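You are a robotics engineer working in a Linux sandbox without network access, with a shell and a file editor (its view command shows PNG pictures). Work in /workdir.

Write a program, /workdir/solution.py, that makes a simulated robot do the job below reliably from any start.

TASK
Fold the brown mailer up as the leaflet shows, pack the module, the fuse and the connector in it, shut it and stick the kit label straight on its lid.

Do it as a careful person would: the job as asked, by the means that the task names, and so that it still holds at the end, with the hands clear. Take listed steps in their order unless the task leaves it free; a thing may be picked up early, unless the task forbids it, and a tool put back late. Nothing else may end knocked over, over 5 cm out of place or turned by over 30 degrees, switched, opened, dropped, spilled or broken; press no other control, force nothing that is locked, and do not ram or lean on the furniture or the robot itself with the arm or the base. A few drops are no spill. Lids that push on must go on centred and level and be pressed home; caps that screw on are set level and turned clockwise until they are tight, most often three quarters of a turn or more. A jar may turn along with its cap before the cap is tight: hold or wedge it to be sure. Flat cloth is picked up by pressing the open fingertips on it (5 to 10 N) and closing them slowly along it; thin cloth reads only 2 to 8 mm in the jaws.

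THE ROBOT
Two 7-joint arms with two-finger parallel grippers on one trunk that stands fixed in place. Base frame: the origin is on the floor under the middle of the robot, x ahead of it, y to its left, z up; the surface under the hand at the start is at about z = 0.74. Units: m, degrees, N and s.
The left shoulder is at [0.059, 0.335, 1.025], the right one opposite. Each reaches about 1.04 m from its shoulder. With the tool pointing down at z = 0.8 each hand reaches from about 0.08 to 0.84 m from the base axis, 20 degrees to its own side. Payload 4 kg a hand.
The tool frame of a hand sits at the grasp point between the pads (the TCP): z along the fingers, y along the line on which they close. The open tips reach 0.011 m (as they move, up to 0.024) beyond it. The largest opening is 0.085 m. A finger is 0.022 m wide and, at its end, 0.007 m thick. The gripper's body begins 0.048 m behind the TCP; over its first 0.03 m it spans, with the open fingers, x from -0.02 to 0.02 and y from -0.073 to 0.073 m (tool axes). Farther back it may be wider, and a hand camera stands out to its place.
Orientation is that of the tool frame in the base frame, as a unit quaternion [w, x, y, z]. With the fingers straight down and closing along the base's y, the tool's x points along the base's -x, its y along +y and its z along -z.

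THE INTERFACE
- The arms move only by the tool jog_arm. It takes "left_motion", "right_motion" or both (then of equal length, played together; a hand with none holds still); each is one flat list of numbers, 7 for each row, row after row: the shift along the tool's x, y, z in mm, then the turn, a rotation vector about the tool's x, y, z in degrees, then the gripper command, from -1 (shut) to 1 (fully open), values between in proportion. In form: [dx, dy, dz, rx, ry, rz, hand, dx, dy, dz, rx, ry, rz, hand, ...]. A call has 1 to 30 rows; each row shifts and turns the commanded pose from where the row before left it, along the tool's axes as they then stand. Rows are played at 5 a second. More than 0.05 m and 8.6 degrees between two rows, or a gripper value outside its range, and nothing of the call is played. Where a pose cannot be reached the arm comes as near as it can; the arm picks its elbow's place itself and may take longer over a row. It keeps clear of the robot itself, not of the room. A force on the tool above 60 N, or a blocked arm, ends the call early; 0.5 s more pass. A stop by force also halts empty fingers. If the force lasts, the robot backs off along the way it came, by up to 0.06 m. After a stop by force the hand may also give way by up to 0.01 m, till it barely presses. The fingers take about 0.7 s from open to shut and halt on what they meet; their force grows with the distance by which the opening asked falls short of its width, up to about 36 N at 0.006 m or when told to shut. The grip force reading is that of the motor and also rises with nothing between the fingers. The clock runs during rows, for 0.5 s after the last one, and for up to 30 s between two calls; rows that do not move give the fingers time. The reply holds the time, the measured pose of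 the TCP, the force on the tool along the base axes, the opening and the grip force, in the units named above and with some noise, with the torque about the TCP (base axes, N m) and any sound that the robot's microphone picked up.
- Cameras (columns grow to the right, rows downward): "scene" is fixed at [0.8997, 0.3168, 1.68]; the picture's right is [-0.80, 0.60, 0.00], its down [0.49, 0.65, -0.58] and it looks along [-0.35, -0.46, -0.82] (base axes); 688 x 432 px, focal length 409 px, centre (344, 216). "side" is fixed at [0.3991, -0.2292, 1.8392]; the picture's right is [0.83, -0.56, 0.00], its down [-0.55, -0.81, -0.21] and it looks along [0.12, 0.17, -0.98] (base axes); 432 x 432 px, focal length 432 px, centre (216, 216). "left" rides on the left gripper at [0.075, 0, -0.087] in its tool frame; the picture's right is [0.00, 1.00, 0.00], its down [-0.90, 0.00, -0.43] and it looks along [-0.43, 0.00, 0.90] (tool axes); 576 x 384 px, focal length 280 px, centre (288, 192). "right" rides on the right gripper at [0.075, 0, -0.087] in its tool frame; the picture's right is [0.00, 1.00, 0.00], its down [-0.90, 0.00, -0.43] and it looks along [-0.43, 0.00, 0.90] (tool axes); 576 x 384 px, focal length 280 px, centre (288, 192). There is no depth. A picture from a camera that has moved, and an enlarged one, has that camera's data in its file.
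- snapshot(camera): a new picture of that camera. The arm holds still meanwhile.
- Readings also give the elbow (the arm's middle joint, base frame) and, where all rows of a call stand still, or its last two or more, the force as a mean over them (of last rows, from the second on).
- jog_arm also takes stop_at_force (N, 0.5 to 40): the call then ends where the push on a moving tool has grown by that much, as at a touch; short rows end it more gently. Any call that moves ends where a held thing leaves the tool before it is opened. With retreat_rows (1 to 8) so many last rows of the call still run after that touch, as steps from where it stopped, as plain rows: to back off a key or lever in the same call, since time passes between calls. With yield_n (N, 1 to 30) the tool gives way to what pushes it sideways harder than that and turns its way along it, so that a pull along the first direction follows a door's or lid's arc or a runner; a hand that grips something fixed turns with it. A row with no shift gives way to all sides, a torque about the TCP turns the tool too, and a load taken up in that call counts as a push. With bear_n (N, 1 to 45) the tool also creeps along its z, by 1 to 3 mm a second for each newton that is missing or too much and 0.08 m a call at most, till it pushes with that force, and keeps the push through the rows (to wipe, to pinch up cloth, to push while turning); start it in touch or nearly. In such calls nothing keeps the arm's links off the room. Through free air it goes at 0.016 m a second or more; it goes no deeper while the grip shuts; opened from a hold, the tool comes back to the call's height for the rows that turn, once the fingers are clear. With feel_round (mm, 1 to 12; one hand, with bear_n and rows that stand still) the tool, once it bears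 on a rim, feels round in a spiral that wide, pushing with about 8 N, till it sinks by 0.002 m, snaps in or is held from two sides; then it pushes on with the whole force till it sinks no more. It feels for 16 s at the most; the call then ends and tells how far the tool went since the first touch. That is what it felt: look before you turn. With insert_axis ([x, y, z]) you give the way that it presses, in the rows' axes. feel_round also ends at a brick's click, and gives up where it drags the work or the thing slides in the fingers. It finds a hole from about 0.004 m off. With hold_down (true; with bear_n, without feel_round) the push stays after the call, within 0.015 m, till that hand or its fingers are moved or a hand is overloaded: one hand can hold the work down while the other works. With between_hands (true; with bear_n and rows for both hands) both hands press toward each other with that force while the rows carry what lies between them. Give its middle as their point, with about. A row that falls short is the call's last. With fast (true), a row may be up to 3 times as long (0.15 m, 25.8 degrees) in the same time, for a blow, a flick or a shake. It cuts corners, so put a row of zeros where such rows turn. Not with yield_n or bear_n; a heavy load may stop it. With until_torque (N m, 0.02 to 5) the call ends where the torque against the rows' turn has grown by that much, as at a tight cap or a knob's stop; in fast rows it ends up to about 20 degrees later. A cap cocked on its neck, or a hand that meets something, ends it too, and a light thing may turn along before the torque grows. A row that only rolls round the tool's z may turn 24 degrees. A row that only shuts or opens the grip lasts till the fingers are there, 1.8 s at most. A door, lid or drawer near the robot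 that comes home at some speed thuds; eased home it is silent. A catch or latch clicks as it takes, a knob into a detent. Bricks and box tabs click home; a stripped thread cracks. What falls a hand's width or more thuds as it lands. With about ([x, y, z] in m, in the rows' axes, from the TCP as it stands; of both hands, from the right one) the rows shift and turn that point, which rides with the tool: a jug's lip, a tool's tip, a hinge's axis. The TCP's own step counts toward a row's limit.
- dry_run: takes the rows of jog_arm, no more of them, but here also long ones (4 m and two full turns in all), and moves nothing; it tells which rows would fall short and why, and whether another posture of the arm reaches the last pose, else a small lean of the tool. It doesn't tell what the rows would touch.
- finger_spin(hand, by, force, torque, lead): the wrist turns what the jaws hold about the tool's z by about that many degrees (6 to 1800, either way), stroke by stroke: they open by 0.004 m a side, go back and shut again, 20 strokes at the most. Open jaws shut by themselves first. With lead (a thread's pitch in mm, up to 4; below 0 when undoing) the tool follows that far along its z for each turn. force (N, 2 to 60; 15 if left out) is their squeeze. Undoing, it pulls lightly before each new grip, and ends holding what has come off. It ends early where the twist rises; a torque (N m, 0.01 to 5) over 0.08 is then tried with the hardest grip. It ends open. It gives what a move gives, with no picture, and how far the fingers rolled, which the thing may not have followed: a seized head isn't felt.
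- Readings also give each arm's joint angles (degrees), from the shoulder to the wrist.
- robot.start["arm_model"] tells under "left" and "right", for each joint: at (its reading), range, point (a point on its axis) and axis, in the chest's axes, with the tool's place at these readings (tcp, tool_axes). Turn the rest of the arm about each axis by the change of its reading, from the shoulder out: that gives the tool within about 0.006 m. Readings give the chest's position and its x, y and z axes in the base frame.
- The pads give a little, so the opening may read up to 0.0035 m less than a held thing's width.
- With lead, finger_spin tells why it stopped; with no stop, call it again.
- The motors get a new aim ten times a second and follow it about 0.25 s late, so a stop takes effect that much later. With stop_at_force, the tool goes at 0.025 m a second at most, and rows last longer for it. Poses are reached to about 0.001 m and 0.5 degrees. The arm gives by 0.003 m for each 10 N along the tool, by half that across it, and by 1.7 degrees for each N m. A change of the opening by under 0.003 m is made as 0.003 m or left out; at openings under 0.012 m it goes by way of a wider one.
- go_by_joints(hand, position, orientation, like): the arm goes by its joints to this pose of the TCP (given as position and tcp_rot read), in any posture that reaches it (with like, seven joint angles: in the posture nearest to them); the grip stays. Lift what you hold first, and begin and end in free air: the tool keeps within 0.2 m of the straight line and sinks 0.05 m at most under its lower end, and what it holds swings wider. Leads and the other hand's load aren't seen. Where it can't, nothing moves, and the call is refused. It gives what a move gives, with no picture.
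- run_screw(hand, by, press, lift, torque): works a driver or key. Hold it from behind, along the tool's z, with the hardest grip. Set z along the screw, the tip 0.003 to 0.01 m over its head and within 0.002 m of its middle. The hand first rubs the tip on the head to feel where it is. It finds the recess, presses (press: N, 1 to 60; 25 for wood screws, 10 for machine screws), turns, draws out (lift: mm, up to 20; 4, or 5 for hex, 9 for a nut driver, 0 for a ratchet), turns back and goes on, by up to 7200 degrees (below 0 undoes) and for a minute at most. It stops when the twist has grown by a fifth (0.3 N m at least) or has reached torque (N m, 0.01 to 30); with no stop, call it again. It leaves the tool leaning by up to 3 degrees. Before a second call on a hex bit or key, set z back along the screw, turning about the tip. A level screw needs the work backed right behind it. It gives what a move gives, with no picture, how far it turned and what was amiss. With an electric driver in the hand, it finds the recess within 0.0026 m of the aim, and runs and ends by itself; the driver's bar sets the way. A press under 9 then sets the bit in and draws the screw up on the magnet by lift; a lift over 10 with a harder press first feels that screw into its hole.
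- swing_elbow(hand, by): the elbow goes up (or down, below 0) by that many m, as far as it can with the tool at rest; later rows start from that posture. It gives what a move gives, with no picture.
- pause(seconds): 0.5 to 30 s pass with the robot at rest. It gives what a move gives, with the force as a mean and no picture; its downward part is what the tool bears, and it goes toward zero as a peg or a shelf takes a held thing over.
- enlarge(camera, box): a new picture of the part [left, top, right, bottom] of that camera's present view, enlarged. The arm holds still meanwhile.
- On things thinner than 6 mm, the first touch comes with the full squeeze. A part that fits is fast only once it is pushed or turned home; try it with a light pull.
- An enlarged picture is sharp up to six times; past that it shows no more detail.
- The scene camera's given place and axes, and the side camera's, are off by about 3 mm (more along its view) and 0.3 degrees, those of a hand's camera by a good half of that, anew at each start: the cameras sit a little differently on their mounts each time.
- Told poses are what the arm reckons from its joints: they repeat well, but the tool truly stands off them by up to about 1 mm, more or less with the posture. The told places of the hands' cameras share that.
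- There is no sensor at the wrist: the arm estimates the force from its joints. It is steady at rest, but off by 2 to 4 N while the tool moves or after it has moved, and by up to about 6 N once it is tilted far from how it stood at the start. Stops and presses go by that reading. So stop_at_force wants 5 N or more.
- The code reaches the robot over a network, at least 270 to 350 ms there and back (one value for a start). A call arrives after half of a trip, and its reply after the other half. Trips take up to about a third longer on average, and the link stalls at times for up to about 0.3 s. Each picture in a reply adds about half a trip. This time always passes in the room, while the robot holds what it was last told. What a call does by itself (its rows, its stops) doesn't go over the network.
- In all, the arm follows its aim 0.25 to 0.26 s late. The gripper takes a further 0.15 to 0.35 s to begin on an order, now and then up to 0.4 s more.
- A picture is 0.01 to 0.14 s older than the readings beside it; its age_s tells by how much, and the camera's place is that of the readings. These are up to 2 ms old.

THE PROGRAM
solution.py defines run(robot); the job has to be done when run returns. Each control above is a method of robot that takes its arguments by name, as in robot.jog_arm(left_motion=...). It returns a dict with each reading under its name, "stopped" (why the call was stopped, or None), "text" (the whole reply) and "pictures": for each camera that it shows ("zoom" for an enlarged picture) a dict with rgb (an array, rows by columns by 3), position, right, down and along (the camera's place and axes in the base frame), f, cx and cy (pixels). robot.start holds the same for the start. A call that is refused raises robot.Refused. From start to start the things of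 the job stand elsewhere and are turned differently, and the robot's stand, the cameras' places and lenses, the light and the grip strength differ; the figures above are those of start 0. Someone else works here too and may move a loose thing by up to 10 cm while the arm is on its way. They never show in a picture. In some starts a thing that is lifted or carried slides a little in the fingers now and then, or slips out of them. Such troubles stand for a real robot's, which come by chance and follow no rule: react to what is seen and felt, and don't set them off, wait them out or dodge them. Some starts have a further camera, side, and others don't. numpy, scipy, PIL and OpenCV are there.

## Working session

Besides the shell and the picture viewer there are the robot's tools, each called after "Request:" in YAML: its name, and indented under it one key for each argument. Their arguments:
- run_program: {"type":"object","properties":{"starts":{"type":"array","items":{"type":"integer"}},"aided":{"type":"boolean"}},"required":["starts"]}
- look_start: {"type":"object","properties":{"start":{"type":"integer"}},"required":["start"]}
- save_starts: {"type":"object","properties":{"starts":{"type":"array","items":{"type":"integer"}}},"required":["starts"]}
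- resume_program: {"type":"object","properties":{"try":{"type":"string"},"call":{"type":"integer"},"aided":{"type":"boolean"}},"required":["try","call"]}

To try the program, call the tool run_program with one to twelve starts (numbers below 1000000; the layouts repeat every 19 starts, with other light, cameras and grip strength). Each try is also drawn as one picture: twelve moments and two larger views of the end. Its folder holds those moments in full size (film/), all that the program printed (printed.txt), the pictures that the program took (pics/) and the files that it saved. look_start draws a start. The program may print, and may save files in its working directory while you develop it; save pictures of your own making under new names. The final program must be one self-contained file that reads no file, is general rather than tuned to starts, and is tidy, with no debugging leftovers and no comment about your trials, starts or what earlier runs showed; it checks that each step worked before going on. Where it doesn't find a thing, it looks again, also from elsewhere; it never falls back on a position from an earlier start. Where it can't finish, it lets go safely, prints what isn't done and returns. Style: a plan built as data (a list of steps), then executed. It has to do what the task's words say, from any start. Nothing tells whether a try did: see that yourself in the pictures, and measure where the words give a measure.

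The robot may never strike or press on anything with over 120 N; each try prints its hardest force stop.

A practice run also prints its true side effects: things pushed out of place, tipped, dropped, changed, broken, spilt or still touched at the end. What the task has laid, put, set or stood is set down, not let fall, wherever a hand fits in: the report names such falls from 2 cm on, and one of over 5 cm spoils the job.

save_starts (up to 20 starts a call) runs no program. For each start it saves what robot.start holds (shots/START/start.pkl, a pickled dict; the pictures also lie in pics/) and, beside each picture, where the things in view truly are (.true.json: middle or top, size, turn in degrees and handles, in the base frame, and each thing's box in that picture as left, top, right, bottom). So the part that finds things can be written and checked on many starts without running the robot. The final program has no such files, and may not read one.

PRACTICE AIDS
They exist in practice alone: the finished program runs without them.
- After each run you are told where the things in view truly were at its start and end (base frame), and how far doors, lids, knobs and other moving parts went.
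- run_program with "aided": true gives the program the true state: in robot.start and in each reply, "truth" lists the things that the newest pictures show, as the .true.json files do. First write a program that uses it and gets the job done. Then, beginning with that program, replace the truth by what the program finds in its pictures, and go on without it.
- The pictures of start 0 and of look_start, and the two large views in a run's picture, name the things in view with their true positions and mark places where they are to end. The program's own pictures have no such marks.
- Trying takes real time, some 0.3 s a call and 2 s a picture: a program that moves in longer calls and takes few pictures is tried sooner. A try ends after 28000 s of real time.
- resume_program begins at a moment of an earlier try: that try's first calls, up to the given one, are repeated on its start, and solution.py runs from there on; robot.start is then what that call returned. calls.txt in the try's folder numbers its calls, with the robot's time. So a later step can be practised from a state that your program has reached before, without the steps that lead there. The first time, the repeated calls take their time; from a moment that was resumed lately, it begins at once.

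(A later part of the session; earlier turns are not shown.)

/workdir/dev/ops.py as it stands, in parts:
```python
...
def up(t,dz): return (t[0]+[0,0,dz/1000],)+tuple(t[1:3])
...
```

```bash
cd /workdir; cat runs/049_start12/solution.py runs/050_start12/solution.py runs/052_start12/solution.py runs/054_start12/solution.py runs/056_start12/solution.py; cat runs/051_start12/printed.txt runs/053_start12/printed.txt | cut -c1-170
```

```text
import sys; sys.path.insert(0,'/workdir/dev')
from ops import *
def snd(b): print([ (k,v) for k,v in b.last.items() if not k.startswith(('left','right','chest','time','text','pictures','truth','stopped'))], b.last['left_finger_gap'],b.last['left_finger_force'])
def run(robot):
    b=Bot(robot)
    w=Work(b); P=w.pose; w.look('start')
    for i in range(6):
        b.go(left=[up(b.cmd['left']+(None,),-3)+(2,)]); snd(b); w.look(i)
    b.snap('left')
    b.go(left=[P([87,-6,22],tilt(X,0,-Y),40,n=5),P([87,-6,130],tilt(X,0,-Y),40)]); snd(b); w.look('free'); b.snap('left')
import sys; sys.path.insert(0,'/workdir/dev')
from ops import *
def run(robot):
    b=Bot(robot)
    w=Work(b); P=w.pose
    hold(b,w,'left',(0,-25),-Y,50,-X,40,high=120); w.sync()
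    keys=[((0,10,0),22,38),((8,20,2),22,45),((30,27,2),22,20),((50,27,2),22,5),((104,27,2),22,0)]
    K,seg,G=fork(b,w,'right',Y,0*X,56.5,[58,109.7,50.1],(5,28,9),[4,4],keys,-X,high=120)
    k=K[-1].copy(); k[:2]=55,10
    b.go(right=seg(K[-1],k)); 
    b.go(right=[up(b.cmd['right']+(None,),60)]); w.look('free')
    S=lambda a,out=0,n=None:wall_tip(w,Y,0*X,a,np.interp(a,[90,130],[45,32]),Y,out=out,n=n)
    o=lambda t,dy,dz=0:(t[0]+w.M@np.array([0,dy,dz])/1000,)+t[1:]
    b.go(right=[G(230,260,0)])
    b.travel(right=o(S(50),120,150)); b.go(right=[o(S(50),100),o(S(50),10)]); w.look('under')
    for a0,a1 in((50,90),(90,120),(120,141)):
        b.go(right=[S(a) for a in np.linspace(a0,a1,8)]); w.look(a1)
    robot.pause(seconds=3); w.look('held')
    withdraw(b,'left',170,0); w.look('holder out')
    b.go(right=[S(a) for a in np.linspace(141,154,5)]); w.look(154); settle(b,'right',S(154)); w.look('settled')
    robot.pause(seconds=6); w.look('held'); b.snap('scene')
    b.go(right=[S(a) for a in np.linspace(154,80,12)]+[o(S(80),60)]); w.look('free'); w.sync()
    b.go(right=[o(S(80),120,100),o(S(80),120,260)],left=[up(b.cmd['left']+(None,),100)])
    hold(b,w,'right',(55,0),X,30,-Y,50); w.sync()
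    keys=[((15,),12,38),((45,),12,20),((90,),12,5),((110,),12,15),((137,),12,35)]
    K,seg,G=fork(b,w,'left',-Y,25*X,56.5,[57.1],(42,),[14,14,12,7],keys,-X,wait=(3,0.5),stops=(0.5,),lat2=-28*X,high=150)
    withdraw(b,'right',100,120); w.look('holder out')
    def S(a,n=None):
        x,z=56.5+45*cosd(a)+1.5*sind(a),1.5+45*sind(a)-1.5*cosd(a); return G(x,z,35,n)
    b.go(left=[S(a) for a in np.linspace(137,154,5)]); w.look(154); settle(b,'left',S(154)); w.look('settled')
    robot.pause(seconds=6); w.look('held'); b.snap('scene')
    b.go(left=[S(a) for a in np.linspace(154,137,4)]+seg(K[4],K[3])+seg(K[3],np.array([75,12,10]))); 
    b.go(left=[up(b.cmd['left']+(None,),200)]); w.look('free')
import sys; sys.path.insert(0,'/workdir/dev')
from ops import *
def run(robot):
    b=Bot(robot)
    w=Work(b); P=w.pose
    hold(b,w,'right',(60,13),X,30,-Y,50); w.sync()
    keys=[((15,),12,38),((45,),12,20),((90,),12,5),((110,),12,15),((137,),12,35)]
    K,seg,G=fork(b,w,'left',-Y,25*X,56.5,[57.1],(42,),[14,14,12,7],keys,-X,wait=(3,0.5),stops=(0.5,),lat2=-28*X,high=150)
    def S(a,n=None):
        x,z=56.5+45*cosd(a)+1.5*sind(a),1.5+45*sind(a)-1.5*cosd(a); return G(x,z,35,n)
    b.go(left=[S(a) for a in np.linspace(137,152,5)]); w.look(152); settle(b,'left',S(152)); w.look('settled')
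    robot.pause(seconds=6); w.look('held')
    b.go(left=[S(a) for a in np.linspace(152,137,4)]+seg(K[4],K[3])+seg(K[3],np.array([75,12,10]))); 
    b.go(left=[up(b.cmd['left']+(None,),200)]); w.look('free')
    withdraw(b,'right',50,200); w.look('holder out'); w.sync()
    b.travel(left=(np.array([0.45,0.35,1.0]),DOWN@Rz(0),-1))
    H=pinch(b,w,'right',-55,89,-X,90,0)
    O,M=w.O,w.M; y0=np.degrees(np.arctan2(M[1,0],M[0,0])); d=(90-y0+180)%360-180; way=[]
    for t in np.linspace(0,1,max(5,int(abs(d)/5)))[1:]:
        w.O,w.M=O+(np.r_[0.43,0.0,0.74]-O)*t,Rz(y0+d*t); way.append(H(0.5))
    b.go(right=way+[H(-10,n=3)]); w.look('turned'); w.sync()
    ear3(b,w,'left',1,1,88,az=20); ear3(b,w,'left',1,-1,90,first=False)
    H2=pinch(b,w,'left',55,90,X,90,10)
    b.go(right=[H(0,n=2),H(0,30,5),H(120,30)]); w.look('swapped'); w.sync()
    ear3(b,w,'right',-1,1,88,az=20); ear3(b,w,'right',-1,-1,90,first=False)
    side_op(b,w,'right','left',H2,-1)
    roll_op(b,w,'right',-1)
import sys; sys.path.insert(0,'/workdir/dev')
from ops import *
def run(robot):
    b=Bot(robot)
    w=Work(b); P=w.pose; w.look('start'); h='right'; sx=-1; lat=-6
    d=sx*X; S=straddle(w,d,lat*Y,-Y)
    K=np.array([(90,95,45,28,18),(90,90,62,27,8),(90,82,85,24,2)],float)
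    for k0,k1 in zip(K,K[1:]):
        b.go(**{h:[S(k[:3],k[3],k[4],n=2) for k in np.linspace(k0,k1,4)[1:]]}); w.look(k1.tolist()); snd(b,h)
    b.go(**{h:[S((90,80,100),21,0,7,n=6)]}); snd(b,h); w.look('pinch'); b.snap(h)
    for i in range(4):
        b.go(**{h:[up(b.cmd[h]+(None,),-4)+(2,)]}); snd(b,h); w.look(i)
    b.go(**{h:[w.pose([sx*87.4,lat,27],tilt(X,0,-Y),30,n=5),w.pose([sx*87.4,lat,130],tilt(X,0,-Y),30)]}); snd(b,h); w.look('free'); b.snap(h)
import sys; sys.path.insert(0,'/workdir/dev')
from ops import *
def run(robot):
    b=Bot(robot)
    w=Work(b); P=w.pose; w.look('start')
    press_top(b,w,'right',-1)
    H=pinch(b,w,'right',-55,90,-X,90,10,high=130)
    b.go(left=[up(b.cmd['left']+(None,),9)+(2,),up(b.cmd['left']+(30/42.5-1,),9)+(5,),up(b.cmd['left']+(30/42.5-1,),130)]); w.look('swapped'); w.sync()
    side_op(b,w,'left','right',H,1)
    roll_op(b,w,'left',1)
    press_top(b,w,'left',1)
    b.go(right=[H(0,n=2),H(0,30,5),H(200,30)],left=[up(b.cmd['left']+(None,),100)]); w.look('done'); b.snap('left'); b.snap('scene')
commanded poses NOT restored 50.89999999999995 [ 0.4504  0.2494  1.0002  0.4203 -0.1494  1.0008 32.    ]
hold l:F[2,-6,39]e[0,0,15] r:F[-2,1,1]e[0,0,-1] at=(417,80,-179,0)
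edge r:F[-2,7,8]e[-1,4,1]
lifted 1 r:F[-2,8,4]e[-1,4,0] TF=8 L=24 BW=7
free r:F[-2,1,0]e[0,0,-1] TF=1 L=9 BW=0
under L=10
[8,20,2,22,45] TF=2 L=19 BW=8
[30,27,2,22,20] TF=4 L=30 BW=27
[50,27,2,22,5] L=32 BW=45
[104,27,2,22,0] TF=3 L=29 BW=102
free TF=2 BW=54 L=15
under
90 r:F[-2,5,0]e[0,1,-1] BW=92
120 BW=120 TF=1
141 r:F[-1,10,5]e[0,4,2] BW=137 L=0 RBE=-4 LBE=-4
154 r:F[2,15,10]e[0,6,4] BW=145 L=-12 LBE=-22 RBE=-22
settled r:F[3,25,17]e[-1,13,6] BW=150 L=-20 LBE=-40 RBE=-40
held L=-21 LBE=-43 RBE=-43 at=(418,81,-179,0)
free r:F[-1,2,0]e[0,0,-1] BW=89 L=-3 RBE=-22 LBE=-22
Traceback (most recent call last):
  File "solution.py", line 22, in run
    hold(b,w,'right',(-55,13),-X,40,-Y,50); w.sync()
    ~~~~^^^^^^^^^^^^^^^^^^^^^^^^^^^^^^^^^^
  File "/workdir/dev/ops.py", line 53, in hold
    b.travel(**{h:G(high)}); b.go(**{h:[G(low+12),G(low+2,3),G(low-10,4)]}); press(b,h,force); w.look('hold')
    ~~~~~~~~^^^^^^^^^^^^^^^
  File "/workdir/dev/lib.py", line 38, in travel
    r=s.go(**{h:s.jpath(h,*t) for h,t in T.items()},step=0.045,turn=8.4)
                ~~~~~~~^^^^^^
  File "/workdir/dev/lib.py", line 34, in jpath
    if q1 is None: raise RuntimeError(f'no posture {h} {p}')
                   ^^^^^^^^^^^^^^^^^^^^^^^^^^^^^^^^^^^^^^^^^
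RuntimeError: no posture right [0.4887 0.0692 1.0185]
hold l:F[-1,-1,1]e[1,0,0] r:F[10,11,41]e[-1,0,20] ROW=1 RBE=-22 BW=86 RFE=1 RwW=-1 L=-5 TF=1 at=(417,82,-178,0)
edge l:F[-1,-17,6]e[-1,-11,0]
lifted 0.5 l:F[-3,-15,0]e[-1,-10,-2] FW=16 at=(418,82,-178,0)
lifted 1 l:F[-1,0,0]e[0,-1,1] FW=10
free
under l:F[0,-3,1]e[0,-2,0] r:F[8,8,40]e[-3,0,20] FW=13
[45,12,20] l:F[0,-5,-2]e[0,-3,-1] FW=41 at=(419,82,-178,0)
[90,12,5] l:F[0,-5,1]e[1,-2,1] FW=86
[110,12,15] FW=104
[137,12,35] FW=133 ROW=0 RFE=0
152 l:F[1,-10,8]e[0,-5,3] FW=142 RFE=-16 LFE=-16
settled FW=149 RFE=-36 LFE=-36
held FW=154 RFE=-55 LFE=-55 at=(419,82,-179,0)
free l:F[0,0,0]e[0,-1,0] RFE=-28 FW=91 at=(420,82,-179,0)
holder out r:F[-1,2,0]e[0,2,-1] LFE=-28
pinched FW=89 BW=85 LBE=-22 L=-4 at=(419,82,-179,1)
0.003
turned r:F[-3,3,19]e[-1,-1,8] FW=90 BW=84 at=(430,1,90,0)
ear 45 r:F[-2,1,16]e[0,-2,7] RBE=42 RwW=0 at=(432,1,90,0)
ear 100 RBE=98 BW=88
ear 155 RBE=154 BW=82
free RBE=90
ear 45 RFE=45 BW=80
ear 100 l:F[3,-1,0]e[1,0,0] RFE=97
ear 155 RFE=153
free l:F[0,0,1]e[1,0,0] r:F[-2,-1,11]e[0,-3,6] RFE=90 at=(433,2,90,0)
pinched l:F[4,2,16]e[1,-1,9] at=(432,1,91,0)
0.0033
swapped r:F[0,-1,0]e[-1,-1,-2] at=(431,1,90,0)
ear 45 r:F[-3,-1,1]e[-1,-1,-1] LBE=43 FW=91 at=(433,1,90,0)
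ear 100 LBE=98 FW=90 BW=88
ear 155 r:F[-2,-4,0]e[-1,-1,0] LBE=153 BW=82
free LBE=90 at=(432,1,90,0)
ear 45 LFE=45 BW=81
ear 100 LFE=100
ear 155 r:F[-2,-1,0]e[-1,0,-1] LFE=154
free LFE=92
lifted l:F[1,-1,1]e[1,0,0] FW=73 at=(434,2,90,17)
under r:F[-6,-2,4]e[-1,-1,0] LOW=2 at=(434,3,90,17)
down l:F[3,5,17]e[1,0,8] LIW=2 LWT=3 FW=90 LOW=6 at=(431,2,90,0)
up r:F[-2,-3,0]e[0,0,0] LIW=4 LWT=5 LOW=89
((90,45,10),33,12) r:F[-4,-1,3]e[-1,-1,0] LIW=12 LWT=40 LOW=90 LBE=91 at=(432,2,90,0)
((90,80,12),33,12) r:F[-4,-2,7]e[-1,0,2] LIW=28 LWT=66 BW=82
((90,100,12),33,12) LIW=33 LWT=84 LBE=90 BW=83
free r:F[-1,-1,1]e[-1,0,0] LIW=14 LWT=51 BW=84 LOW=51 at=(432,1,90,0)
before
up LWT=65 LIW=16 LOW=84
[90.0,90.0,20.0,28.0,30.0] LWT=88 LOW=90 LIW=22 LFE=91
    [('hardest press of base, trunk or arm so far', '37 N')] 0.0396 0.6
[90.0,95.0,45.0,28.0,18.0] LWT=96 LIW=41 BW=86
    [('hardest press of base, trunk or arm so far', '37 N')] 0.0285 1.8
STOP row 6 (right hand): the held thing left the tool;
[90.0,95.0,65.0,28.0,8.0] l:F[3,2,14]e[0,-1,7] r:F[-2,-4,-2]e[0,0,-1] LWT=98 LOW=89 LIW=57 LFE=90 LBE=89
    [('hardest press of base, trunk or arm so far', '37 N')] 0.0215 2.9
[90.0,90.0,80.0,30.0,2.0] r:F[-2,0,2]e[1,0,1] LIW=62
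    [('hardest press of base, trunk or arm so far', '37 N')] 0.0189 8.1
    [('hardest press of base, trunk or arm so far', '37 N')] 0.0189 21.5
pinch r:F[-2,1,10]e[1,0,6] LIW=63
    [('hardest press of base, trunk or arm so far', '37 N')] 0.0296 0.1
free l:F[0,2,13]e[-1,-1,7] r:F[-1,-1,1]e[0,0,1] LIW=35 LWT=58 at=(433,1,90,0)
```

```bash
cd /workdir; for i in 002 003 004 005 006 007 008 009 010 011 012 013 014 015 016 017 018 019 020; do d=$(ls -d runs/${i}_*); echo "== $d: $(grep -o -i -E 'drag|cage|slide|turn|bear_n' $d/solution.py | sort | uniq -c | tr '\n' ' ')"; done; cat runs/002_*/solution.py | head -30;  cut -c1-200 runs/002_*/printed.txt | head -20; python - <<'EOF'
import pickle,numpy as np,json,glob
for s in range(19):
    st=pickle.load(open(f'/workdir/shots/{s}/start.pkl','rb'))
    T={}
    for f in glob.glob(f'/workdir/shots/{s}/pics/*.true.json'):
        for t in json.load(open(f))['things']: T[t['name']]=t
    print(s,st['left_position'],st['right_position'],np.round(st['left_tcp_rot'],2),st['left_joint angles'][6],st['right_joint angles'][6],st['chest position'],T['brown mailer']['centre'][2],[round(st['pictures'][c]['f']) for c in st['pictures']])
EOF
```

```text
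== runs/002_start3: 
== runs/003_start4: 
== runs/004_start4:       1 bear_n       1 turn 
== runs/005_start4: 
== runs/006_start4: 
== runs/007_start4: 
== runs/008_start4: 
== runs/009_start4:       1 drag       1 turn 
== runs/010_start4:      10 drag       1 turn 
== runs/011_start4:      10 drag       1 turn 
== runs/012_start4:       1 turn 
== runs/013_start4:       2 turn 
== runs/014_start4: 
== runs/015_start2: 
== runs/016_start2: 
== runs/017_start3:       1 turn 
== runs/018_start12:       1 cage 
== runs/019_start12:       3 cage 
== runs/020_start12:       1 cage 
import os, json, numpy as np
def run(robot):
    print(os.getcwd(), os.listdir('.'), __file__)
    try: print(os.listdir('/workdir'))
    except Exception as e: print(e)
    print([m for m in dir(robot) if not m.startswith('_')])
    print(json.dumps(robot.start.get('truth')))
    r=robot.enlarge(camera='scene', box=[400,30,600,260])
    r=robot.enlarge(camera='scene', box=[430,50,520,140])
    r=robot.enlarge(camera='scene', box=[490,80,590,180])
    r=robot.enlarge(camera='scene', box=[400,110,490,200])
    r=robot.enlarge(camera='scene', box=[455,150,555,250])
    r=robot.enlarge(camera='scene', box=[240,170,470,350])
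    print(r['text'])
    print(json.dumps(r.get('truth')))
/workdir/runs/002_start3 ['.link', 'solution.py', 'printed.txt', 'pics'] solution.py
['shots', 'solution.py', 'tmp', 'pics', 'start0', 'runs']
['Refused', 'start']
[{"name": "brown mailer", "centre": [0.531, -0.097, 0.741], "size": [0.181, 0.113, 0.003], "yaw": -99.0, "tilt": 0, "foot_top_z": [0.74, 0.743]}, {"name": "module", "centre": [0.51, 0.223, 0.749], "si
2.40 times; it has an f, cx and cy of its own
[{"name": "brown mailer", "centre": [0.531, -0.097, 0.741], "size": [0.181, 0.113, 0.003], "yaw": -99.0, "tilt": 0, "foot_top_z": [0.74, 0.743]}, {"name": "module", "centre": [0.51, 0.223, 0.749], "si
0 [0.5065, 0.1962, 1.0223] [0.4808, -0.2534, 1.0181] [0. 0. 1. 0.] 149.2 148.6 [0.0, -0.0002, 1.0247] 0.741 [409, 280, 280, 432]
1 [0.4765, 0.408, 1.0197] [0.4523, -0.0821, 1.0428] [0. 0. 1. 0.] -153.8 140.7 [0.0001, -0.0001, 1.0248] 0.741 [447, 280, 280, 444]
2 [0.4498, 0.0956, 1.0659] [0.5303, -0.4099, 1.0094] [0. 0. 1. 0.] 141.0 -146.3 [0.0, 0.0, 1.0248] 0.741 [557, 280, 280, 594]
3 [0.4827, 0.2494, 1.0429] [0.5004, -0.2112, 1.0592] [0. 0. 1. 0.] 147.1 145.9 [0.0001, 0.0001, 1.0247] 0.741 [534, 280, 280, 594]
4 [0.5512, 0.5132, 0.9777] [0.3753, -0.0282, 1.0208] [ 0. -0.  1.  0.] -139.8 135.2 [-0.0, -0.0, 1.0248] 0.741 [466, 280, 280, 391]
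5 [0.5071, 0.4124, 1.0139] [0.5271, -0.132, 0.9781] [0. 0. 1. 0.] -141.0 141.4 [-0.0, 0.0, 1.0247] 0.741 [594, 280, 280, 440]
6 [0.4557, 0.296, 1.0333] [0.3753, -0.0182, 1.027] [ 0.  0.  1. -0.] 163.3 134.8 [0.0001, 0.0001, 1.0248] 0.741 [395, 280, 280, 454]
7 [0.4507, 0.4361, 1.0813] [0.3736, -0.0478, 1.0258] [0. 0. 1. 0.] -158.1 135.7 [-0.0001, 0.0, 1.0248] 0.741 [475, 280, 280, 481]
8 [0.4675, 0.2772, 1.0773] [0.5134, -0.1802, 1.0373] [-0. -0.  1. -0.] 150.2 143.8 [0.0, -0.0001, 1.0249] 0.741 [594, 280, 280, 515]
9 [0.4733, 0.2671, 1.0282] [0.443, -0.1232, 1.0473] [0. 0. 1. 0.] 159.5 139.9 [-0.0001, -0.0, 1.0247] 0.741 [594, 280, 280, 594]
10 [0.5225, 0.1489, 0.9816] [0.5263, -0.2561, 1.0003] [0. 0. 1. 0.] 144.3 147.3 [0.0001, 0.0, 1.0249] 0.741 [525, 280, 280, 456]
11 [0.4789, 0.2569, 1.0796] [0.4461, -0.1113, 1.0701] [0. 0. 1. 0.] 163.6 142.0 [-0.0, -0.0, 1.0247] 0.741 [503, 280, 280, 467]
12 [0.558, 0.4289, 1.0186] [0.3748, -0.0321, 1.0705] [0. 0. 1. 0.] -140.9 134.9 [0.0, -0.0001, 1.0248] 0.741 [594, 280, 280, 460]
13 [0.5095, 0.2836, 1.0312] [0.5264, -0.1363, 0.9881] [ 0. -0.  1. -0.] 144.9 140.0 [-0.0001, -0.0, 1.0248] 0.741 [594, 280, 280, 594]
14 [0.4542, 0.2984, 1.0353] [0.3737, -0.0427, 1.0311] [ 0. -0.  1.  0.] 144.2 134.8 [0.0001, 0.0001, 1.0246] 0.741 [594, 280, 280, 450]
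15 [0.496, 0.2219, 1.0531] [0.5032, -0.2059, 1.0369] [0. 0. 1. 0.] 155.0 145.7 [-0.0001, 0.0002, 1.0248] 0.741 [594, 280, 280, 401]
16 [0.4841, 0.5753, 1.0281] [0.3767, -0.0071, 1.0588] [-0.  0.  1. -0.] -137.2 134.7 [0.0, -0.0001, 1.0247] 0.741 [461, 280, 280, 594]
17 [0.4894, 0.2379, 1.0403] [0.5019, -0.2095, 0.9923] [ 0. -0.  1.  0.] 160.7 139.3 [0.0, 0.0001, 1.0246] 0.741 [442, 280, 280, 594]
18 [0.463, 0.2851, 1.0262] [0.5225, -0.1502, 0.9927] [ 0. -0.  1.  0.] 143.2 144.0 [0.0, 0.0001, 1.0247] 0.741 [566, 280, 280, 365]
```

```bash
cd /workdir; cat runs/010_start4/solution.py | head -30; cut -c1-260 runs/010_start4/printed.txt | head -20; echo; cat runs/011_start4/solution.py | head -30; cut -c1-260 runs/011_start4/printed.txt | head; python - <<'EOF'
import pickle
st=pickle.load(open('/workdir/shots/0/start.pkl','rb')); print(st['arm_model']['right']); print({k:v for k,v in st['pictures']['left'].items() if k!='rgb'}); print(st.keys())
EOF
```

```text
import sys; sys.path.insert(0,'/workdir/dev')
from lib import *
def run(robot):
    b=Bot(robot); O,M=b.mailer()
    W=lambda x,y,z:O+M@np.array([x,y,z])/1000
    def where():
        b.snap('side'); return b.mailer()[0]
    b.go(right=[(np.array([0.45,-0.25,1.0]),DOWN)])
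    R0=Rz(90)@DOWN
    def drag(tag,R,off,g,depth,d,step=0.006):
        o=where(); P=o+[0,0.0,0.003]; off=np.array(off); d=np.array(d)
        b.go(left=[tip_pose(P+[0,0,0.04],R,off)+(g,5),tip_pose(P+[0,0,0.008],R,off),tip_pose(P-[0,0,depth],R,off)+(g,4)]); f0=np.array(b.last['left_force'])
        b.go(left=[tip_pose(P-[0,0,depth]+d,R,off)],step=step); f1=np.array(b.last['left_force'])
        b.go(left=[tip_pose(P+[0,0,0.04]+d,R,off)])
        print(tag,'asked',d[:2],'moved',(where()-o)[:2],f0,f1)
    drag('shut light',R0,(0,0,0.024),-1,0.0015,(-0.04,0,0))
    drag('shut heavy',R0,(0,0,0.024),-1,0.007,(0.04,0,0))
    drag('shut slow',R0,(0,0,0.024),-1,0.003,(-0.04,0,0),0.0015)
    drag('shut ry30',R0@Ry(-30),(0.008,0,0.0235),-1,0.003,(0.04,0,0))
    drag('half open',R0,(0,0,0.022),0,0.003,(-0.04,0,0))
    drag('open along x',R0,(0,0,0.0105),1,0.003,(0,0.04,0))
    drag('open light',R0,(0,0,0.0105),1,0.001,(0,-0.04,0))
    drag('open heavy',R0,(0,0,0.0105),1,0.008,(0.04,0,0))
    drag('open fast',R0,(0,0,0.0105),1,0.003,(-0.04,0,0),0.02)
shut light asked [-0.04  0.  ] moved [0. 0.] [0.  0.9 1.3] [0.2 0.4 0.3]
shut heavy asked [0.04 0.  ] moved [0. 0.] [1.3 0.9 0.5] [0.3 0.5 1.2]
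shut slow asked [-0.04  0.  ] moved [0. 0.] [-1.1  0.6  2.2] [0.  1.2 1.3]
shut ry30 asked [0.04 0.  ] moved [0. 0.] [0.6 1.4 2.9] [ 0.2 -0.8  2. ]
half open asked [-0.04  0.  ] moved [0. 0.] [ 0.6 -1.   1.5] [ 0.3 -1.   0.2]
open along x asked [0.   0.04] moved [0. 0.] [ 0.2 -0.1  1.4] [-1.7  0.6  0.9]
open light asked [ 0.   -0.04] moved [0. 0.] [-1.6  0.7  0.6] [0.5 0.7 1.2]
open heavy asked [0.04 0.  ] moved [0. 0.] [-0.2  0.4  1.3] [0.5 0.6 0.3]
open fast asked [-0.04  0.  ] moved [0. 0.] [0.1 0.9 1.1] [ 0.   0.5 -0.1]

import sys; sys.path.insert(0,'/workdir/dev')
from lib import *
def run(robot):
    b=Bot(robot); O,M=b.mailer()
    W=lambda x,y,z:O+M@np.array([x,y,z])/1000
    def where():
        b.snap('side'); return b.mailer()[0]
    b.go(right=[(np.array([0.45,-0.25,1.0]),DOWN)])
    R0=Rz(90)@DOWN
    b.travel(left=(np.array([0.45,0.1,0.9]),R0)); print(b.last['left_joint angles'])
    def drag(tag,R,off,g,depth,d,step=0.006):
        o=where(); P=o+[0,0.0,0.003]; off=np.array(off); d=np.array(d)
        b.go(left=[tip_pose(P+[0,0,0.04],R,off)+(g,5),tip_pose(P+[0,0,0.008],R,off),tip_pose(P-[0,0,depth],R,off)+(g,4)]); f0=np.array(b.last['left_force'])
        b.go(left=[tip_pose(P-[0,0,depth]+d,R,off)],step=step); f1=np.array(b.last['left_force'])
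        b.go(left=[tip_pose(P+[0,0,0.04]+d,R,off)])
        print(tag,'asked',d[:2],'moved',(where()-o)[:2],f0,f1)
    drag('shut light',R0,(0,0,0.024),-1,0.0015,(-0.04,0,0))
    drag('shut heavy',R0,(0,0,0.024),-1,0.007,(0.04,0,0))
    drag('shut slow',R0,(0,0,0.024),-1,0.003,(-0.04,0,0),0.0015)
    drag('shut ry30',R0@Ry(-30),(0.008,0,0.0235),-1,0.003,(0.04,0,0))
    drag('half open',R0,(0,0,0.022),0,0.003,(-0.04,0,0))
    drag('open along x',R0,(0,0,0.0105),1,0.003,(0,0.04,0))
    drag('open light',R0,(0,0,0.0105),1,0.001,(0,-0.04,0))
    drag('open heavy',R0,(0,0,0.0105),1,0.008,(0.04,0,0))
    drag('open fast',R0,(0,0,0.0105),1,0.003,(-0.04,0,0),0.02)
[13.0, 31.3, -26.2, 96.9, 16.3, 55.8, 44.9]
shut light asked [-0.04  0.  ] moved [-0.014 -0.001] [-0.1  1.1  1.4] [2.  1.5 3.4]
shut heavy asked [0.04 0.  ] moved [ 0.024 -0.001] [-1.1  2.6 13.3] [-5.6  0.7 13.2]
shut slow asked [-0.04  0.  ] moved [-0.018  0.   ] [-0.5  2.5  7.1] [ 2.4 -0.3  7.6]
shut ry30 asked [0.04 0.  ] moved [0.023 0.001] [ 0.4  2.1 11.5] [-2.7  0.8 10.3]
half open asked [-0.04  0.  ] moved [-0.014 -0.001] [-0.9  1.5  7. ] [1.9 0.6 7.1]
open along x asked [0.   0.04] moved [0.002 0.026] [-2.4  2.3  8. ] [-0.6 -2.1  6.7]
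open light asked [ 0.   -0.04] moved [ 0.    -0.017] [-0.7  0.9  4.4] [-1.6  2.6  3.5]
STOPPED stopped in row 2 (left hand): the held thing left the tool; the commanded pose is now the measured one
open heavy asked [0.04 0.  ] moved [0.028 0.001] [-3.3  4.9 18.6] [-6.2 -1.  15.4]
{'at': [-25.67, 26.78, -54.35, 88.97, 22.21, 75.74, 148.63], 'range': [[-175.0, 175.0], [-126.0, 126.0], [-175.0, 175.0], [2.0, 145.0], [-175.0, 175.0], [-117.0, 117.0], [-175.0, 175.0]], 'point': [[0.06, -0.33, -0.1284], [0.0577, -0.3348, 0.0], [0.1403, -0.3816, 0.1878], [0.2232, -0.4174, 0.378], [0.3932, -0.3071, 0.3289], [0.4809, -0.2536, 0.3028], [0.4808, -0.2535, 0.1354]], 'axis': [[0.0, 0.0, 1.0], [0.4332, 0.9013, 0.0], [-0.406, 0.1952, -0.8928], [-0.4014, 0.8395, 0.3661], [-0.8281, -0.5034, 0.2465], [-0.5195, 0.8544, -0.0003], [0.0, 0.0004, 1.0]], 'slides': [False, False, False, False, False, False, False], 'tcp': [0.4808, -0.2536, -0.0067], 'tool_axes': [[-1.0, 0.0012, 0.0], [0.0012, 1.0, -0.0004], [0.0, -0.0004, -1.0]]}
{'position': array([0.4321, 0.1967, 1.1096]), 'right': array([9.e-04, 1.e+00, 7.e-04]), 'down': array([ 0.9026, -0.0011,  0.4304]), 'along': array([ 4.304e-01,  1.000e-04, -9.026e-01]), 'f': 280.5, 'cx': 288.0, 'cy': 192.0, 'age_s': 0.086}
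dict_keys(['stopped', 'text', 'time_s', 'left_position', 'left_tcp_rot', 'left_force', 'left_moment', 'left_finger_gap', 'left_finger_force', 'left_joint angles', 'left_elbow', 'right_position', 'right_tcp_rot', 'right_force', 'right_moment', 'right_finger_gap', 'right_finger_force', 'right_joint angles', 'right_elbow', 'chest position', 'chest axes', 'pictures', 'arm_model'])
```

```bash
mkdir -p /workdir/src; cd /workdir; cat > src/10_base.py <<'EOF'
"""Fold the mailer, pack the three parts, shut the lid and stick the kit label on it.

Lengths are in mm, angles in degrees. The mailer's frame has its origin under the middle
of its floor, x along its length, y from the front wall to the back wall, and z up.
"""
import re
from collections import namedtuple

import cv2
import numpy as np
from scipy import ndimage, sparse
from scipy.sparse.csgraph import dijkstra
from scipy.spatial.transform import Rotation

X, Y, Z = np.eye(3)
HANDS = ("left", "right")
OTHER = {"left": "right", "right": "left"}
OUTWARD = {"left": 1, "right": -1}  # the sign of the base's y on each hand's side
OPEN = 85.0                         # the largest opening
HIGH = 290.0                        # travel height of the grasp point over the table


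class Trouble(Exception):
    """A step went wrong, and may be tried again."""


# ---------------------------------------------------------------- geometry

def sin(angle):
    return np.sin(np.radians(angle))


def cos(angle):
    return np.cos(np.radians(angle))


def wrap(angle, period=360):
    return (angle + period / 2) % period - period / 2


def norm(v):
    return np.linalg.norm(v, axis=-1)


def unit(v):
    return v / norm(v)[..., None]


def heading(v):
    return np.degrees(np.arctan2(v[..., 1], v[..., 0]))


def rotation(vector):
    return cv2.Rodrigues(np.radians(vector))[0]


def steps(start, end, size):
    """Values from after start up to end, at most size apart."""
    count = max(1, int(np.ceil(np.abs(np.subtract(end, start)).max() / size)))
    return np.linspace(start, end, count + 1)[1:]


def through(keys, size):
    """Values from the first key through all others, at most size apart."""
    keys = np.array(keys, float)
    return [keys[0]] + [k for a, b in zip(keys, keys[1:]) for k in steps(a, b, size)]


def lean(towards, angle, camera):
    """Tool axes with the wrist leaning from upright one way, and the camera on a given side."""
    z = -towards * sin(angle) - Z * cos(angle)
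    x = unit(camera - z * (camera @ z))
    return np.c_[x, np.cross(z, x), z]


def upright(axes):
    """The nearest tool axes that point straight down."""
    axis = np.cross(axes[:, 2], -Z)
    angle = np.degrees(np.arctan2(norm(axis), -axes[2, 2]))
    return rotation(axis / (norm(axis) + 1e-9) * angle) @ axes


def tip_reach(gap):
    """How far the fingertips stand beyond the grasp point at this opening."""
    return np.sqrt(57.15 ** 2 - (gap / 2 - 4.9) ** 2) - 32.84


class Pose(namedtuple("Pose", "at axes gap rows", defaults=[1])):
    """A place and turn of the grasp point, an opening, and the fewest rows to get there."""

    def shift(self, by):
        return self._replace(at=self.at + by)

    def grip(self, gap):
        return self._replace(gap=gap)

    def slow(self, rows):
        return self._replace(rows=rows)


class Frame:
    """A level frame, in which the fingertips' places are given."""

    def __init__(self, origin, yaw):
        self.origin, self.yaw = np.array(origin, float), float(yaw)
        self.axes = rotation(Z * self.yaw)

    def to_base(self, points):
        return self.origin + np.asarray(points, float) @ self.axes.T

    def from_base(self, points):
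        return (np.asarray(points, float) - self.origin) @ self.axes

    def tip(self, point, axes, gap=0.0, finger=None):
        """The pose with the point between the tips, or at the pad edge on the finger's side."""
        side = 0 if finger is None else np.sign(axes[:, 1] @ finger)
        offset = axes @ [0, side * gap / 2, tip_reach(gap)]
        return Pose(self.to_base(point - offset), self.axes @ axes, gap)

    def touch(self, point, push, axes):
        """The pose in which the shut fingertips touch a face at the point, pushing one way."""
        x, y, z = push @ axes
        depth = 7 * abs(x) + 6.3 * abs(y) + 4 * np.hypot(x, z)
        return self.tip(point - push * depth + 4 * axes[:, 2], axes)

EOF
cat > src/20_arms.py <<'EOF'

# ---------------------------------------------------------------- the arms

class Arms:
    """Moves both hands, and keeps track of the poses that they were told."""

    def __init__(self, robot):
        self.robot = robot
        self.readings = robot.start
        self.table = 740.0
        self.aim = {hand: self.measured(hand) for hand in HANDS}
        chest = np.array(robot.start["chest axes"]), np.array(robot.start["chest position"])
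        self.shoulder = {}
        for hand in HANDS:
            model = robot.start["arm_model"][hand]
            joints = 1000 * (np.array(model["point"][1::2] + [model["tcp"]]) @ chest[0] + chest[1])
            self.shoulder[hand] = joints[0]
            self.links = norm(np.diff(joints, axis=0))

    def read(self, hand, name):
        return np.array(self.readings[f"{hand}_{name}"], float)

    def gap(self, hand):
        return 1000 * float(self.read(hand, "finger_gap"))

    def measured(self, hand):
        axes = Rotation.from_quat(np.roll(self.read(hand, "tcp_rot"), -1)).as_matrix()
        return Pose(1000 * self.read(hand, "position"), axes, min(self.gap(hand), OPEN))

    def lag(self, hand):
        """How far the hand stands from its aim: the arm gives in proportion to its load."""
        return self.measured(hand).at - self.aim[hand].at

    def wait(self, seconds):
        self.readings = self.robot.pause(seconds=seconds)

    def split(self, hand, path, stride):
        rows, last = [], self.aim[hand]
        for pose in path:
            turn = Rotation.from_matrix(last.axes.T @ pose.axes).as_rotvec(degrees=True)
            count = int(np.ceil(max(pose.rows, norm(pose.at - last.at) / stride, norm(turn) / 8.2)))
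            rows += [Pose(last.at + (pose.at - last.at) * k, last.axes @ rotation(turn * k), pose.gap)
                     for k in np.arange(1, count + 1) / count]
            last = pose
        return rows

    def encode(self, hand, rows):
        numbers = []
        for last, pose in zip([self.aim[hand]] + rows, rows):
            turn = Rotation.from_matrix(last.axes.T @ pose.axes).as_rotvec(degrees=True)
            grip = np.clip(2 * pose.gap / OPEN - 1, -1, 1)
            numbers += [*((pose.at - last.at) @ last.axes), *turn, grip]
        return [float(n) for n in numbers]

    def move(self, paths, stride=30, carrying=False):
        """Play a list of poses for one hand or both. A hand with none keeps its push."""
        while any(paths.values()):
            rows = {hand: self.split(hand, path, stride) for hand, path in paths.items() if path}
            count = min(30, max(map(len, rows.values())))
            batch = {hand: (r + r[-1:] * count)[:count] for hand, r in rows.items()}
            self.readings = self.robot.jog_arm(
                **{f"{hand}_motion": self.encode(hand, r) for hand, r in batch.items()})
            self.aim.update({hand: r[-1] for hand, r in batch.items()})
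            paths = {hand: r[count:] for hand, r in rows.items()}
            stop = self.readings["stopped"]
            if stop:
                row = re.search(r"row (\d+)", stop)
                done = min(int(row.group(1)) if row else count, count) - 1
                paths = {hand: [self.aim[hand]] for hand in HANDS}
                paths.update({hand: batch[hand][done:] + r[count:] for hand, r in rows.items()})
                self.aim = {hand: self.measured(hand).grip(paths[hand][0].gap) for hand in HANDS}
                if carrying or "left the tool" not in stop:
                    raise Trouble(stop)
            for hand in rows:
                if any(key.startswith(hand) and "out of reach" in key for key in self.readings):
                    short = norm(self.lag(hand))
                    self.aim[hand] = self.measured(hand).grip(self.aim[hand].gap)
                    if short > 25:
                        raise Trouble(f"the {hand} hand can't reach its pose")

    def go(self, hand, *path, **options):
        self.move({hand: list(path)}, **options)

    def settle(self, hand, pose, rounds=2, limit=14):
        """Aim past the arm's give, until the hand truly stands at the pose."""
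        for _ in range(rounds):
            extra = -self.lag(hand)
            self.go(hand, pose.shift(extra * min(1, limit / (norm(extra) + 1e-6))).slow(3))

    def press(self, hand, force):
        """Bring the downward push of a hand that already bears on something to this force."""
        bearing, give = self.read(hand, "force")[2], self.lag(hand)[2]
        if bearing < 5:
            raise Trouble(f"the {hand} hand found nothing to bear on")
        deeper = np.clip(give * (force / bearing - 1), -10, 16)
        self.go(hand, self.aim[hand].shift(-Z * deeper).slow(4))

    def above(self, pose, height=HIGH):
        return Pose(np.r_[pose.at[:2], self.table + height], upright(pose.axes), pose.gap)

    def roll(self, hand, pose):
        """About how far the last joint stands from the middle of its range at this pose."""
        return wrap(heading(upright(pose.axes)[:, 0]) - heading(pose.at - self.shoulder[hand]))

    def route(self, hand, goal):
        """Straight up, then across at travel height, turning the way that the wrist can."""
        aim = self.aim[hand]
        start = self.above(aim, max(HIGH, aim.at[2] - self.table))
        wrist = aim.at - self.links[2] * aim.axes[:, 2]
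        forearm = heading(wrist - 1000 * self.read(hand, "elbow"))
        yaw = heading(start.axes[:, 0])
        turn = (self.roll(hand, goal) + heading(goal.at - self.shoulder[hand])
                - wrap(yaw - forearm) - forearm)
        count = int(max(abs(turn) / 8, norm(goal.at - start.at) / 45)) + 1
        across = [Pose(start.at + (goal.at - start.at) * k, rotation(Z * turn * k) @ start.axes,
                       goal.gap) for k in np.arange(1, count + 1) / count]
        return [start] + across

    def travel(self, goals, **options):
        """Take hands to upright poses at or over travel height."""
        self.move({hand: self.route(hand, goal) for hand, goal in goals.items()}, 45, **options)

    def resting(self, hand):
        at = np.array([380, 380 * OUTWARD[hand], self.table + HIGH])
        return Pose(at, lean(X, 0, X), self.aim[hand].gap)

    def slack(self, hand, at, axes):
        """Degrees that the elbow and the wrist have to spare, for any number of places."""
        upper, fore, tool = self.links
        line = at - tool * axes[:, 2] - self.shoulder[hand]
        span, along = norm(line), unit(line)
        bend = np.degrees(np.arccos(np.clip((span ** 2 - upper ** 2 - fore ** 2)
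                                            / (2 * upper * fore), -1, 1)))
        ahead = np.clip((span ** 2 + fore ** 2 - upper ** 2) / (2 * span * fore), -1, 1)[..., None]
        top = unit(Z - along * along[..., 2:])
        wrist = 180
        for swing in np.arange(-30, 61, 15) * OUTWARD[hand]:
            elbow = top * cos(swing) + np.cross(top, along) * sin(swing)
            forearm = along * ahead - elbow * np.sqrt(1 - ahead ** 2)
            wrist = np.minimum(wrist, np.degrees(np.arccos(np.clip(forearm @ axes[:, 2], -1, 1))))
        return np.minimum.reduce([145 - bend, bend - 12, 117 - wrist])

EOF
cat > src/99_collect.py <<'EOF'

def run(robot):
    import pickle
    a=Arms(robot); pics=[(c,'start',robot.start['pictures'][c]) for c in robot.start['pictures']]; T={t['name']:t for t in robot.start['truth']}
    def snap(c,tag):
        r=robot.snapshot(camera=c); pics.append((c,tag,r['pictures'][c])); T.update({t['name']:t for t in r['truth']})
    def jt(tag): print(tag,*[(np.round(a.lag(h),1).tolist(),a.read(h,'joint angles').round().tolist()) for h in HANDS])
    a.travel({h:Pose(np.array([330,270*OUTWARD[h],1130.]),lean(X,0,rotation(Z*140*OUTWARD[h])@X),OPEN) for h in HANDS}); jt('A')
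    for h in HANDS: snap(h,'A')
    snap('scene','A')
    a.travel({h:Pose(np.array([550,270*OUTWARD[h],1100.]),lean(X,0,X),OPEN) for h in HANDS}); jt('B')
    for h in HANDS: snap(h,'B')
    m=T['brown mailer']; F=Frame(np.array(m['centre'])*1000,m['yaw']); c=F.to_base([0,50,0])
    for h in HANDS:
        for s in(1,-1):
            at=np.array([min(c[0],560),c[1]+s*40*OUTWARD[h],1060]); a.travel({h:Pose(at,lean(X,0,Y*s*OUTWARD[h]),OPEN),OTHER[h]:a.resting(OTHER[h])}); snap(h,'C'); jt('C')
    for h,n in(('left','module'),('left','fuse'),('left','connector'),('right','kit label')):
        t=T[n]; c=np.array(t['centre'])*1000; d=c-a.shoulder[h]; d[2]=0
        cam=rotation(Z*(t['yaw']+7))@X if h=='left' else unit(d); cam*=np.sign(cam@d)
        R=lean(-unit(d),np.clip((norm(d)-550)/5,0,30),cam); p=Pose(c-R[:,2]*120+[6,-5,0],R,OPEN)
        a.travel({h:a.above(p),OTHER[h]:a.resting(OTHER[h])}); a.go(h,p); snap(h,n)
    pickle.dump((pics,T),open('survey.pkl','wb'))
EOF
cat src/10_base.py src/20_arms.py src/99_collect.py > solution.py; python -c "import solution"
```

```text
(no output)
```

Request:
run_program:
  starts: [4,18]
  aided: true

```text
start 4: the program ran to its end; ended at 64 s after 28 calls; force stops 0; side effects: none; picture: runs/067_start4/film.png
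truly, at the start (base frame, m): brown mailer middle [0.448, 0.055, 0.741], turned -71.0 degrees; module middle [0.611, 0.402, 0.749], turned 122.0 degrees; brown mailer inside top [0.452, 0.056, 0.743], turned -71.0 degrees; fuse middle [0.457, 0.342, 0.75], turned 18.0 degrees; connector middle [0.365, 0.367, 0.751], turned -89.0 degrees; kit label middle [0.461, -0.242, 0.815], turned -92.0 degrees; brown mailer front wall middle [0.368, 0.027, 0.741], turned to 0.0 degrees (shut 90.0, open 0.0); brown mailer right front ear middle [0.406, -0.079, 0.741], turned to -0.0 degrees (shut 90.0, open 0.0); brown mailer right outer wall middle [0.488, -0.058, 0.741], turned to -0.0 degrees (shut 90.0, open 0.0); brown mailer right wall top middle [0.499, -0.089, 0.741], turned to 0.0 degrees (shut 90.0, open 0.0); brown mailer right inner wall middle [0.509, -0.119, 0.741], turned to 0.0 degrees (shut 90.0, open 0.0); brown mailer left front ear middle [0.331, 0.133, 0.741], turned to -0.0 degrees (shut 90.0, open 0.0); brown mailer right back ear middle [0.565, -0.023, 0.741], turned to 0.0 degrees (shut 90.0, open 0.0); brown mailer back wall middle [0.529, 0.084, 0.741], turned to -0.0 degrees (shut 90.0, open 0.0); brown mailer left outer wall middle [0.408, 0.168, 0.741], turned to -0.0 degrees (shut 90.0, open 0.0); label feeder middle [0.509, -0.244, 0.777], turned -92.0 degrees
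truly, at the end (base frame, m): brown mailer middle [0.448, 0.055, 0.741], turned -71.0 degrees; module middle [0.611, 0.402, 0.749], turned 122.0 degrees; brown mailer inside top [0.452, 0.056, 0.743], turned -71.0 degrees; fuse middle [0.457, 0.342, 0.75], turned 18.0 degrees; connector middle [0.365, 0.367, 0.751], turned -89.0 degrees; kit label middle [0.461, -0.242, 0.815], turned -92.0 degrees; label feeder middle [0.509, -0.244, 0.777], turned -92.0 degrees; brown mailer right inner wall middle [0.509, -0.119, 0.741], turned to 0.0 degrees (shut 90.0, open 0.0); brown mailer right wall top middle [0.499, -0.089, 0.741], turned to 0.0 degrees (shut 90.0, open 0.0); brown mailer right front ear middle [0.406, -0.079, 0.741], turned to -0.0 degrees (shut 90.0, open 0.0); brown mailer right outer wall middle [0.488, -0.058, 0.741], turned to -0.0 degrees (shut 90.0, open 0.0); brown mailer right back ear middle [0.565, -0.023, 0.741], turned to 0.0 degrees (shut 90.0, open 0.0); brown mailer left inner wall middle [0.387, 0.229, 0.741], turned to 0.0 degrees (shut 90.0, open 0.0); brown mailer left wall top middle [0.398, 0.199, 0.741], turned to 0.0 degrees (shut 90.0, open 0.0); brown mailer front wall middle [0.368, 0.027, 0.741], turned to 0.0 degrees (shut 90.0, open 0.0); brown mailer left outer wall middle [0.408, 0.168, 0.741], turned to -0.0 degrees (shut 90.0, open 0.0)
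truly, parts that move: brown mailer front wall turns from 90 (shut) to 0 (open) degrees: 0 at the start, 0 to 0 on the way, 0 at the end; brown mailer right front ear turns from 90 (shut) to 0 (open) degrees: -0 at the start, -0 to -0 on the way, -0 at the end; brown mailer right outer wall turns from 90 (shut) to 0 (open) degrees: -0 at the start, -0 to -0 on the way, -0 at the end; brown mailer right wall top turns from 90 (shut) to 0 (open) degrees: 0 at the start, 0 to 0 on the way, 0 at the end; brown mailer right inner wall turns from 90 (shut) to 0 (open) degrees: 0 at the start, 0 to 0 on the way, 0 at the end; brown mailer left front ear turns from 90 (shut) to 0 (open) degrees: -0 at the start, -0 to -0 on the way, -0 at the end; brown mailer right back ear turns from 90 (shut) to 0 (open) degrees: 0 at the start, 0 to 0 on the way, 0 at the end; brown mailer back wall turns from 90 (shut) to 0 (open) degrees: -0 at the start, -0 to -0 on the way, -0 at the end
A ([0.8, 0.4, 0.5], [43.0, -6.0, 27.0, 96.0, 3.0, 89.0, -156.0]) ([0.4, 0.1, -1.5], [38.0, -6.0, 23.0, 97.0, 2.0, 89.0, -155.0])
B ([0.8, -0.1, -0.5], [19.0, 26.0, 21.0, 64.0, -9.0, 92.0, 0.0]) ([1.0, 0.8, -2.6], [17.0, 26.0, 17.0, 64.0, -7.0, 91.0, -1.0])
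C ([0.3, -0.1, -0.2], [50.0, 27.0, 38.0, 74.0, -16.0, 85.0, -103.0]) ([1.5, -0.1, -2.6], [10.0, 4.0, 20.0, 106.0, -1.0, 70.0, 11.0])
C ([0.4, -0.1, 0.2], [33.0, 31.0, -3.0, 62.0, 2.0, 87.0, 55.0]) ([1.5, -0.2, -2.5], [9.0, 4.0, 20.0, 106.0, -1.0, 70.0, 11.0])
C ([1.1, 0.5, -0.4], [10.0, 3.0, 21.0, 106.0, -2.0, 70.0, 12.0]) ([-0.6, 0.7, -2.9], [55.0, 39.0, 35.0, 53.0, -21.0, 94.0, -117.0])
C ([0.6, 0.3, -0.1], [10.0, 3.0, 21.0, 106.0, -2.0, 70.0, 11.0]) ([-0.9, 0.2, -1.7], [45.0, 48.0, -2.0, 32.0, 2.0, 101.0, 45.0])

start 18: the program ran to its end; ended at 64 s after 28 calls; force stops 0; side effects: none; picture: runs/067_start18/film.png
truly, at the start (base frame, m): brown mailer middle [0.615, 0.012, 0.741], turned 139.0 degrees; module middle [0.575, 0.318, 0.749], turned -40.0 degrees; brown mailer inside top [0.612, 0.009, 0.743], turned 139.0 degrees; fuse middle [0.722, 0.196, 0.75], turned -73.0 degrees; connector middle [0.454, 0.24, 0.751], turned 91.0 degrees; kit label middle [0.728, -0.336, 0.815], turned -80.0 degrees; brown mailer lid middle [0.504, -0.116, 0.741], turned to -0.0 degrees (shut 90.0, open 0.0); brown mailer left lid wing middle [0.58, -0.183, 0.741], turned to 0.0 degrees (shut 90.0, open 0.0); brown mailer tuck flap middle [0.452, -0.177, 0.741], turned to -0.0 degrees (shut 90.0, open 0.0); brown mailer back wall middle [0.559, -0.053, 0.741], turned to -0.0 degrees (shut 90.0, open 0.0); brown mailer left back ear middle [0.645, -0.125, 0.741], turned to 0.0 degrees (shut 90.0, open 0.0); brown mailer right lid wing middle [0.427, -0.051, 0.741], turned to 0.0 degrees (shut 90.0, open 0.0); brown mailer right back ear middle [0.475, 0.022, 0.741], turned to 0.0 degrees (shut 90.0, open 0.0); brown mailer left outer wall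 middle [0.706, -0.066, 0.741], turned to -0.0 degrees (shut 90.0, open 0.0); brown mailer right inner wall middle [0.475, 0.132, 0.741], turned to 0.0 degrees (shut 90.0, open 0.0); brown mailer left wall top middle [0.73, -0.087, 0.741], turned to 0.0 degrees (shut 90.0, open 0.0)
truly, at the end (base frame, m): brown mailer middle [0.615, 0.012, 0.741], turned 139.0 degrees; module middle [0.575, 0.318, 0.749], turned -40.0 degrees; brown mailer inside top [0.612, 0.009, 0.743], turned 139.0 degrees; fuse middle [0.722, 0.196, 0.75], turned -73.0 degrees; connector middle [0.454, 0.24, 0.751], turned 91.0 degrees; kit label middle [0.728, -0.336, 0.815], turned -80.0 degrees; label feeder middle [0.776, -0.328, 0.777], turned -80.0 degrees; brown mailer left lid wing middle [0.58, -0.183, 0.741], turned to 0.0 degrees (shut 90.0, open 0.0); brown mailer left back ear middle [0.645, -0.125, 0.741], turned to 0.0 degrees (shut 90.0, open 0.0); brown mailer left inner wall middle [0.754, -0.108, 0.741], turned to 0.0 degrees (shut 90.0, open 0.0); brown mailer left wall top middle [0.73, -0.087, 0.741], turned to 0.0 degrees (shut 90.0, open 0.0); brown mailer left outer wall middle [0.706, -0.066, 0.741], turned to -0.0 degrees (shut 90.0, open 0.0); brown mailer tuck flap middle [0.452, -0.177, 0.741], turned to -0.0 degrees (shut 90.0, open 0.0); brown mailer lid middle [0.504, -0.116, 0.741], turned to -0.0 degrees (shut 90.0, open 0.0); brown mailer back wall middle [0.559, -0.053, 0.741], turned to -0.0 degrees (shut 90.0, open 0.0); leaflet middle [0.957, -0.094, 0.873], turned -90.0 degrees
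truly, parts that move: brown mailer lid turns from 90 (shut) to 0 (open) degrees: -0 at the start, -0 to -0 on the way, -0 at the end; brown mailer left lid wing turns from 90 (shut) to 0 (open) degrees: 0 at the start, 0 to 0 on the way, 0 at the end; brown mailer tuck flap turns from 90 (shut) to 0 (open) degrees: -0 at the start, -0 to -0 on the way, -0 at the end; brown mailer back wall turns from 90 (shut) to 0 (open) degrees: -0 at the start, -0 to -0 on the way, -0 at the end; brown mailer left back ear turns from 90 (shut) to 0 (open) degrees: 0 at the start, 0 to 0 on the way, 0 at the end; brown mailer right lid wing turns from 90 (shut) to 0 (open) degrees: 0 at the start, 0 to 0 on the way, 0 at the end; brown mailer right back ear turns from 90 (shut) to 0 (open) degrees: 0 at the start, 0 to 0 on the way, 0 at the end; brown mailer left outer wall turns from 90 (shut) to 0 (open) degrees: -0 at the start, -0 to -0 on the way, -0 at the end
A ([0.2, -0.8, 0.1], [-31.0, -6.0, -38.0, 95.0, -4.0, 89.0, -147.0]) ([-0.1, -0.4, -1.0], [12.0, -5.0, 0.0, 96.0, 0.0, 89.0, -152.0])
B ([0.5, -0.3, -0.3], [-20.0, 34.0, -56.0, 62.0, 28.0, 96.0, -27.0]) ([0.2, 0.0, -3.1], [1.0, 26.0, -10.0, 64.0, 4.0, 90.0, -10.0])
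C ([0.5, -0.9, -0.7], [22.0, 44.0, -31.0, 42.0, 21.0, 97.0, -132.0]) ([0.6, -0.2, -2.0], [-14.0, 4.0, -5.0, 106.0, 0.0, 70.0, 9.0])
C ([0.5, -0.9, -0.8], [32.0, 58.0, -49.0, 17.0, 43.0, 111.0, 44.0]) ([0.6, -0.1, -2.0], [-14.0, 4.0, -5.0, 106.0, 0.0, 70.0, 9.0])
C ([0.5, 0.1, 0.0], [-54.0, 7.0, -50.0, 105.0, 6.0, 71.0, 2.0]) ([-0.5, 1.2, -1.9], [34.0, 37.0, 14.0, 52.0, -8.0, 92.0, -113.0])
C ([0.6, 0.1, -0.2], [-54.0, 7.0, -50.0, 105.0, 6.0, 71.0, 2.0]) ([-0.7, 1.2, -2.9], [28.0, 46.0, -20.0, 37.0, 14.0, 99.0, 50.0])
```

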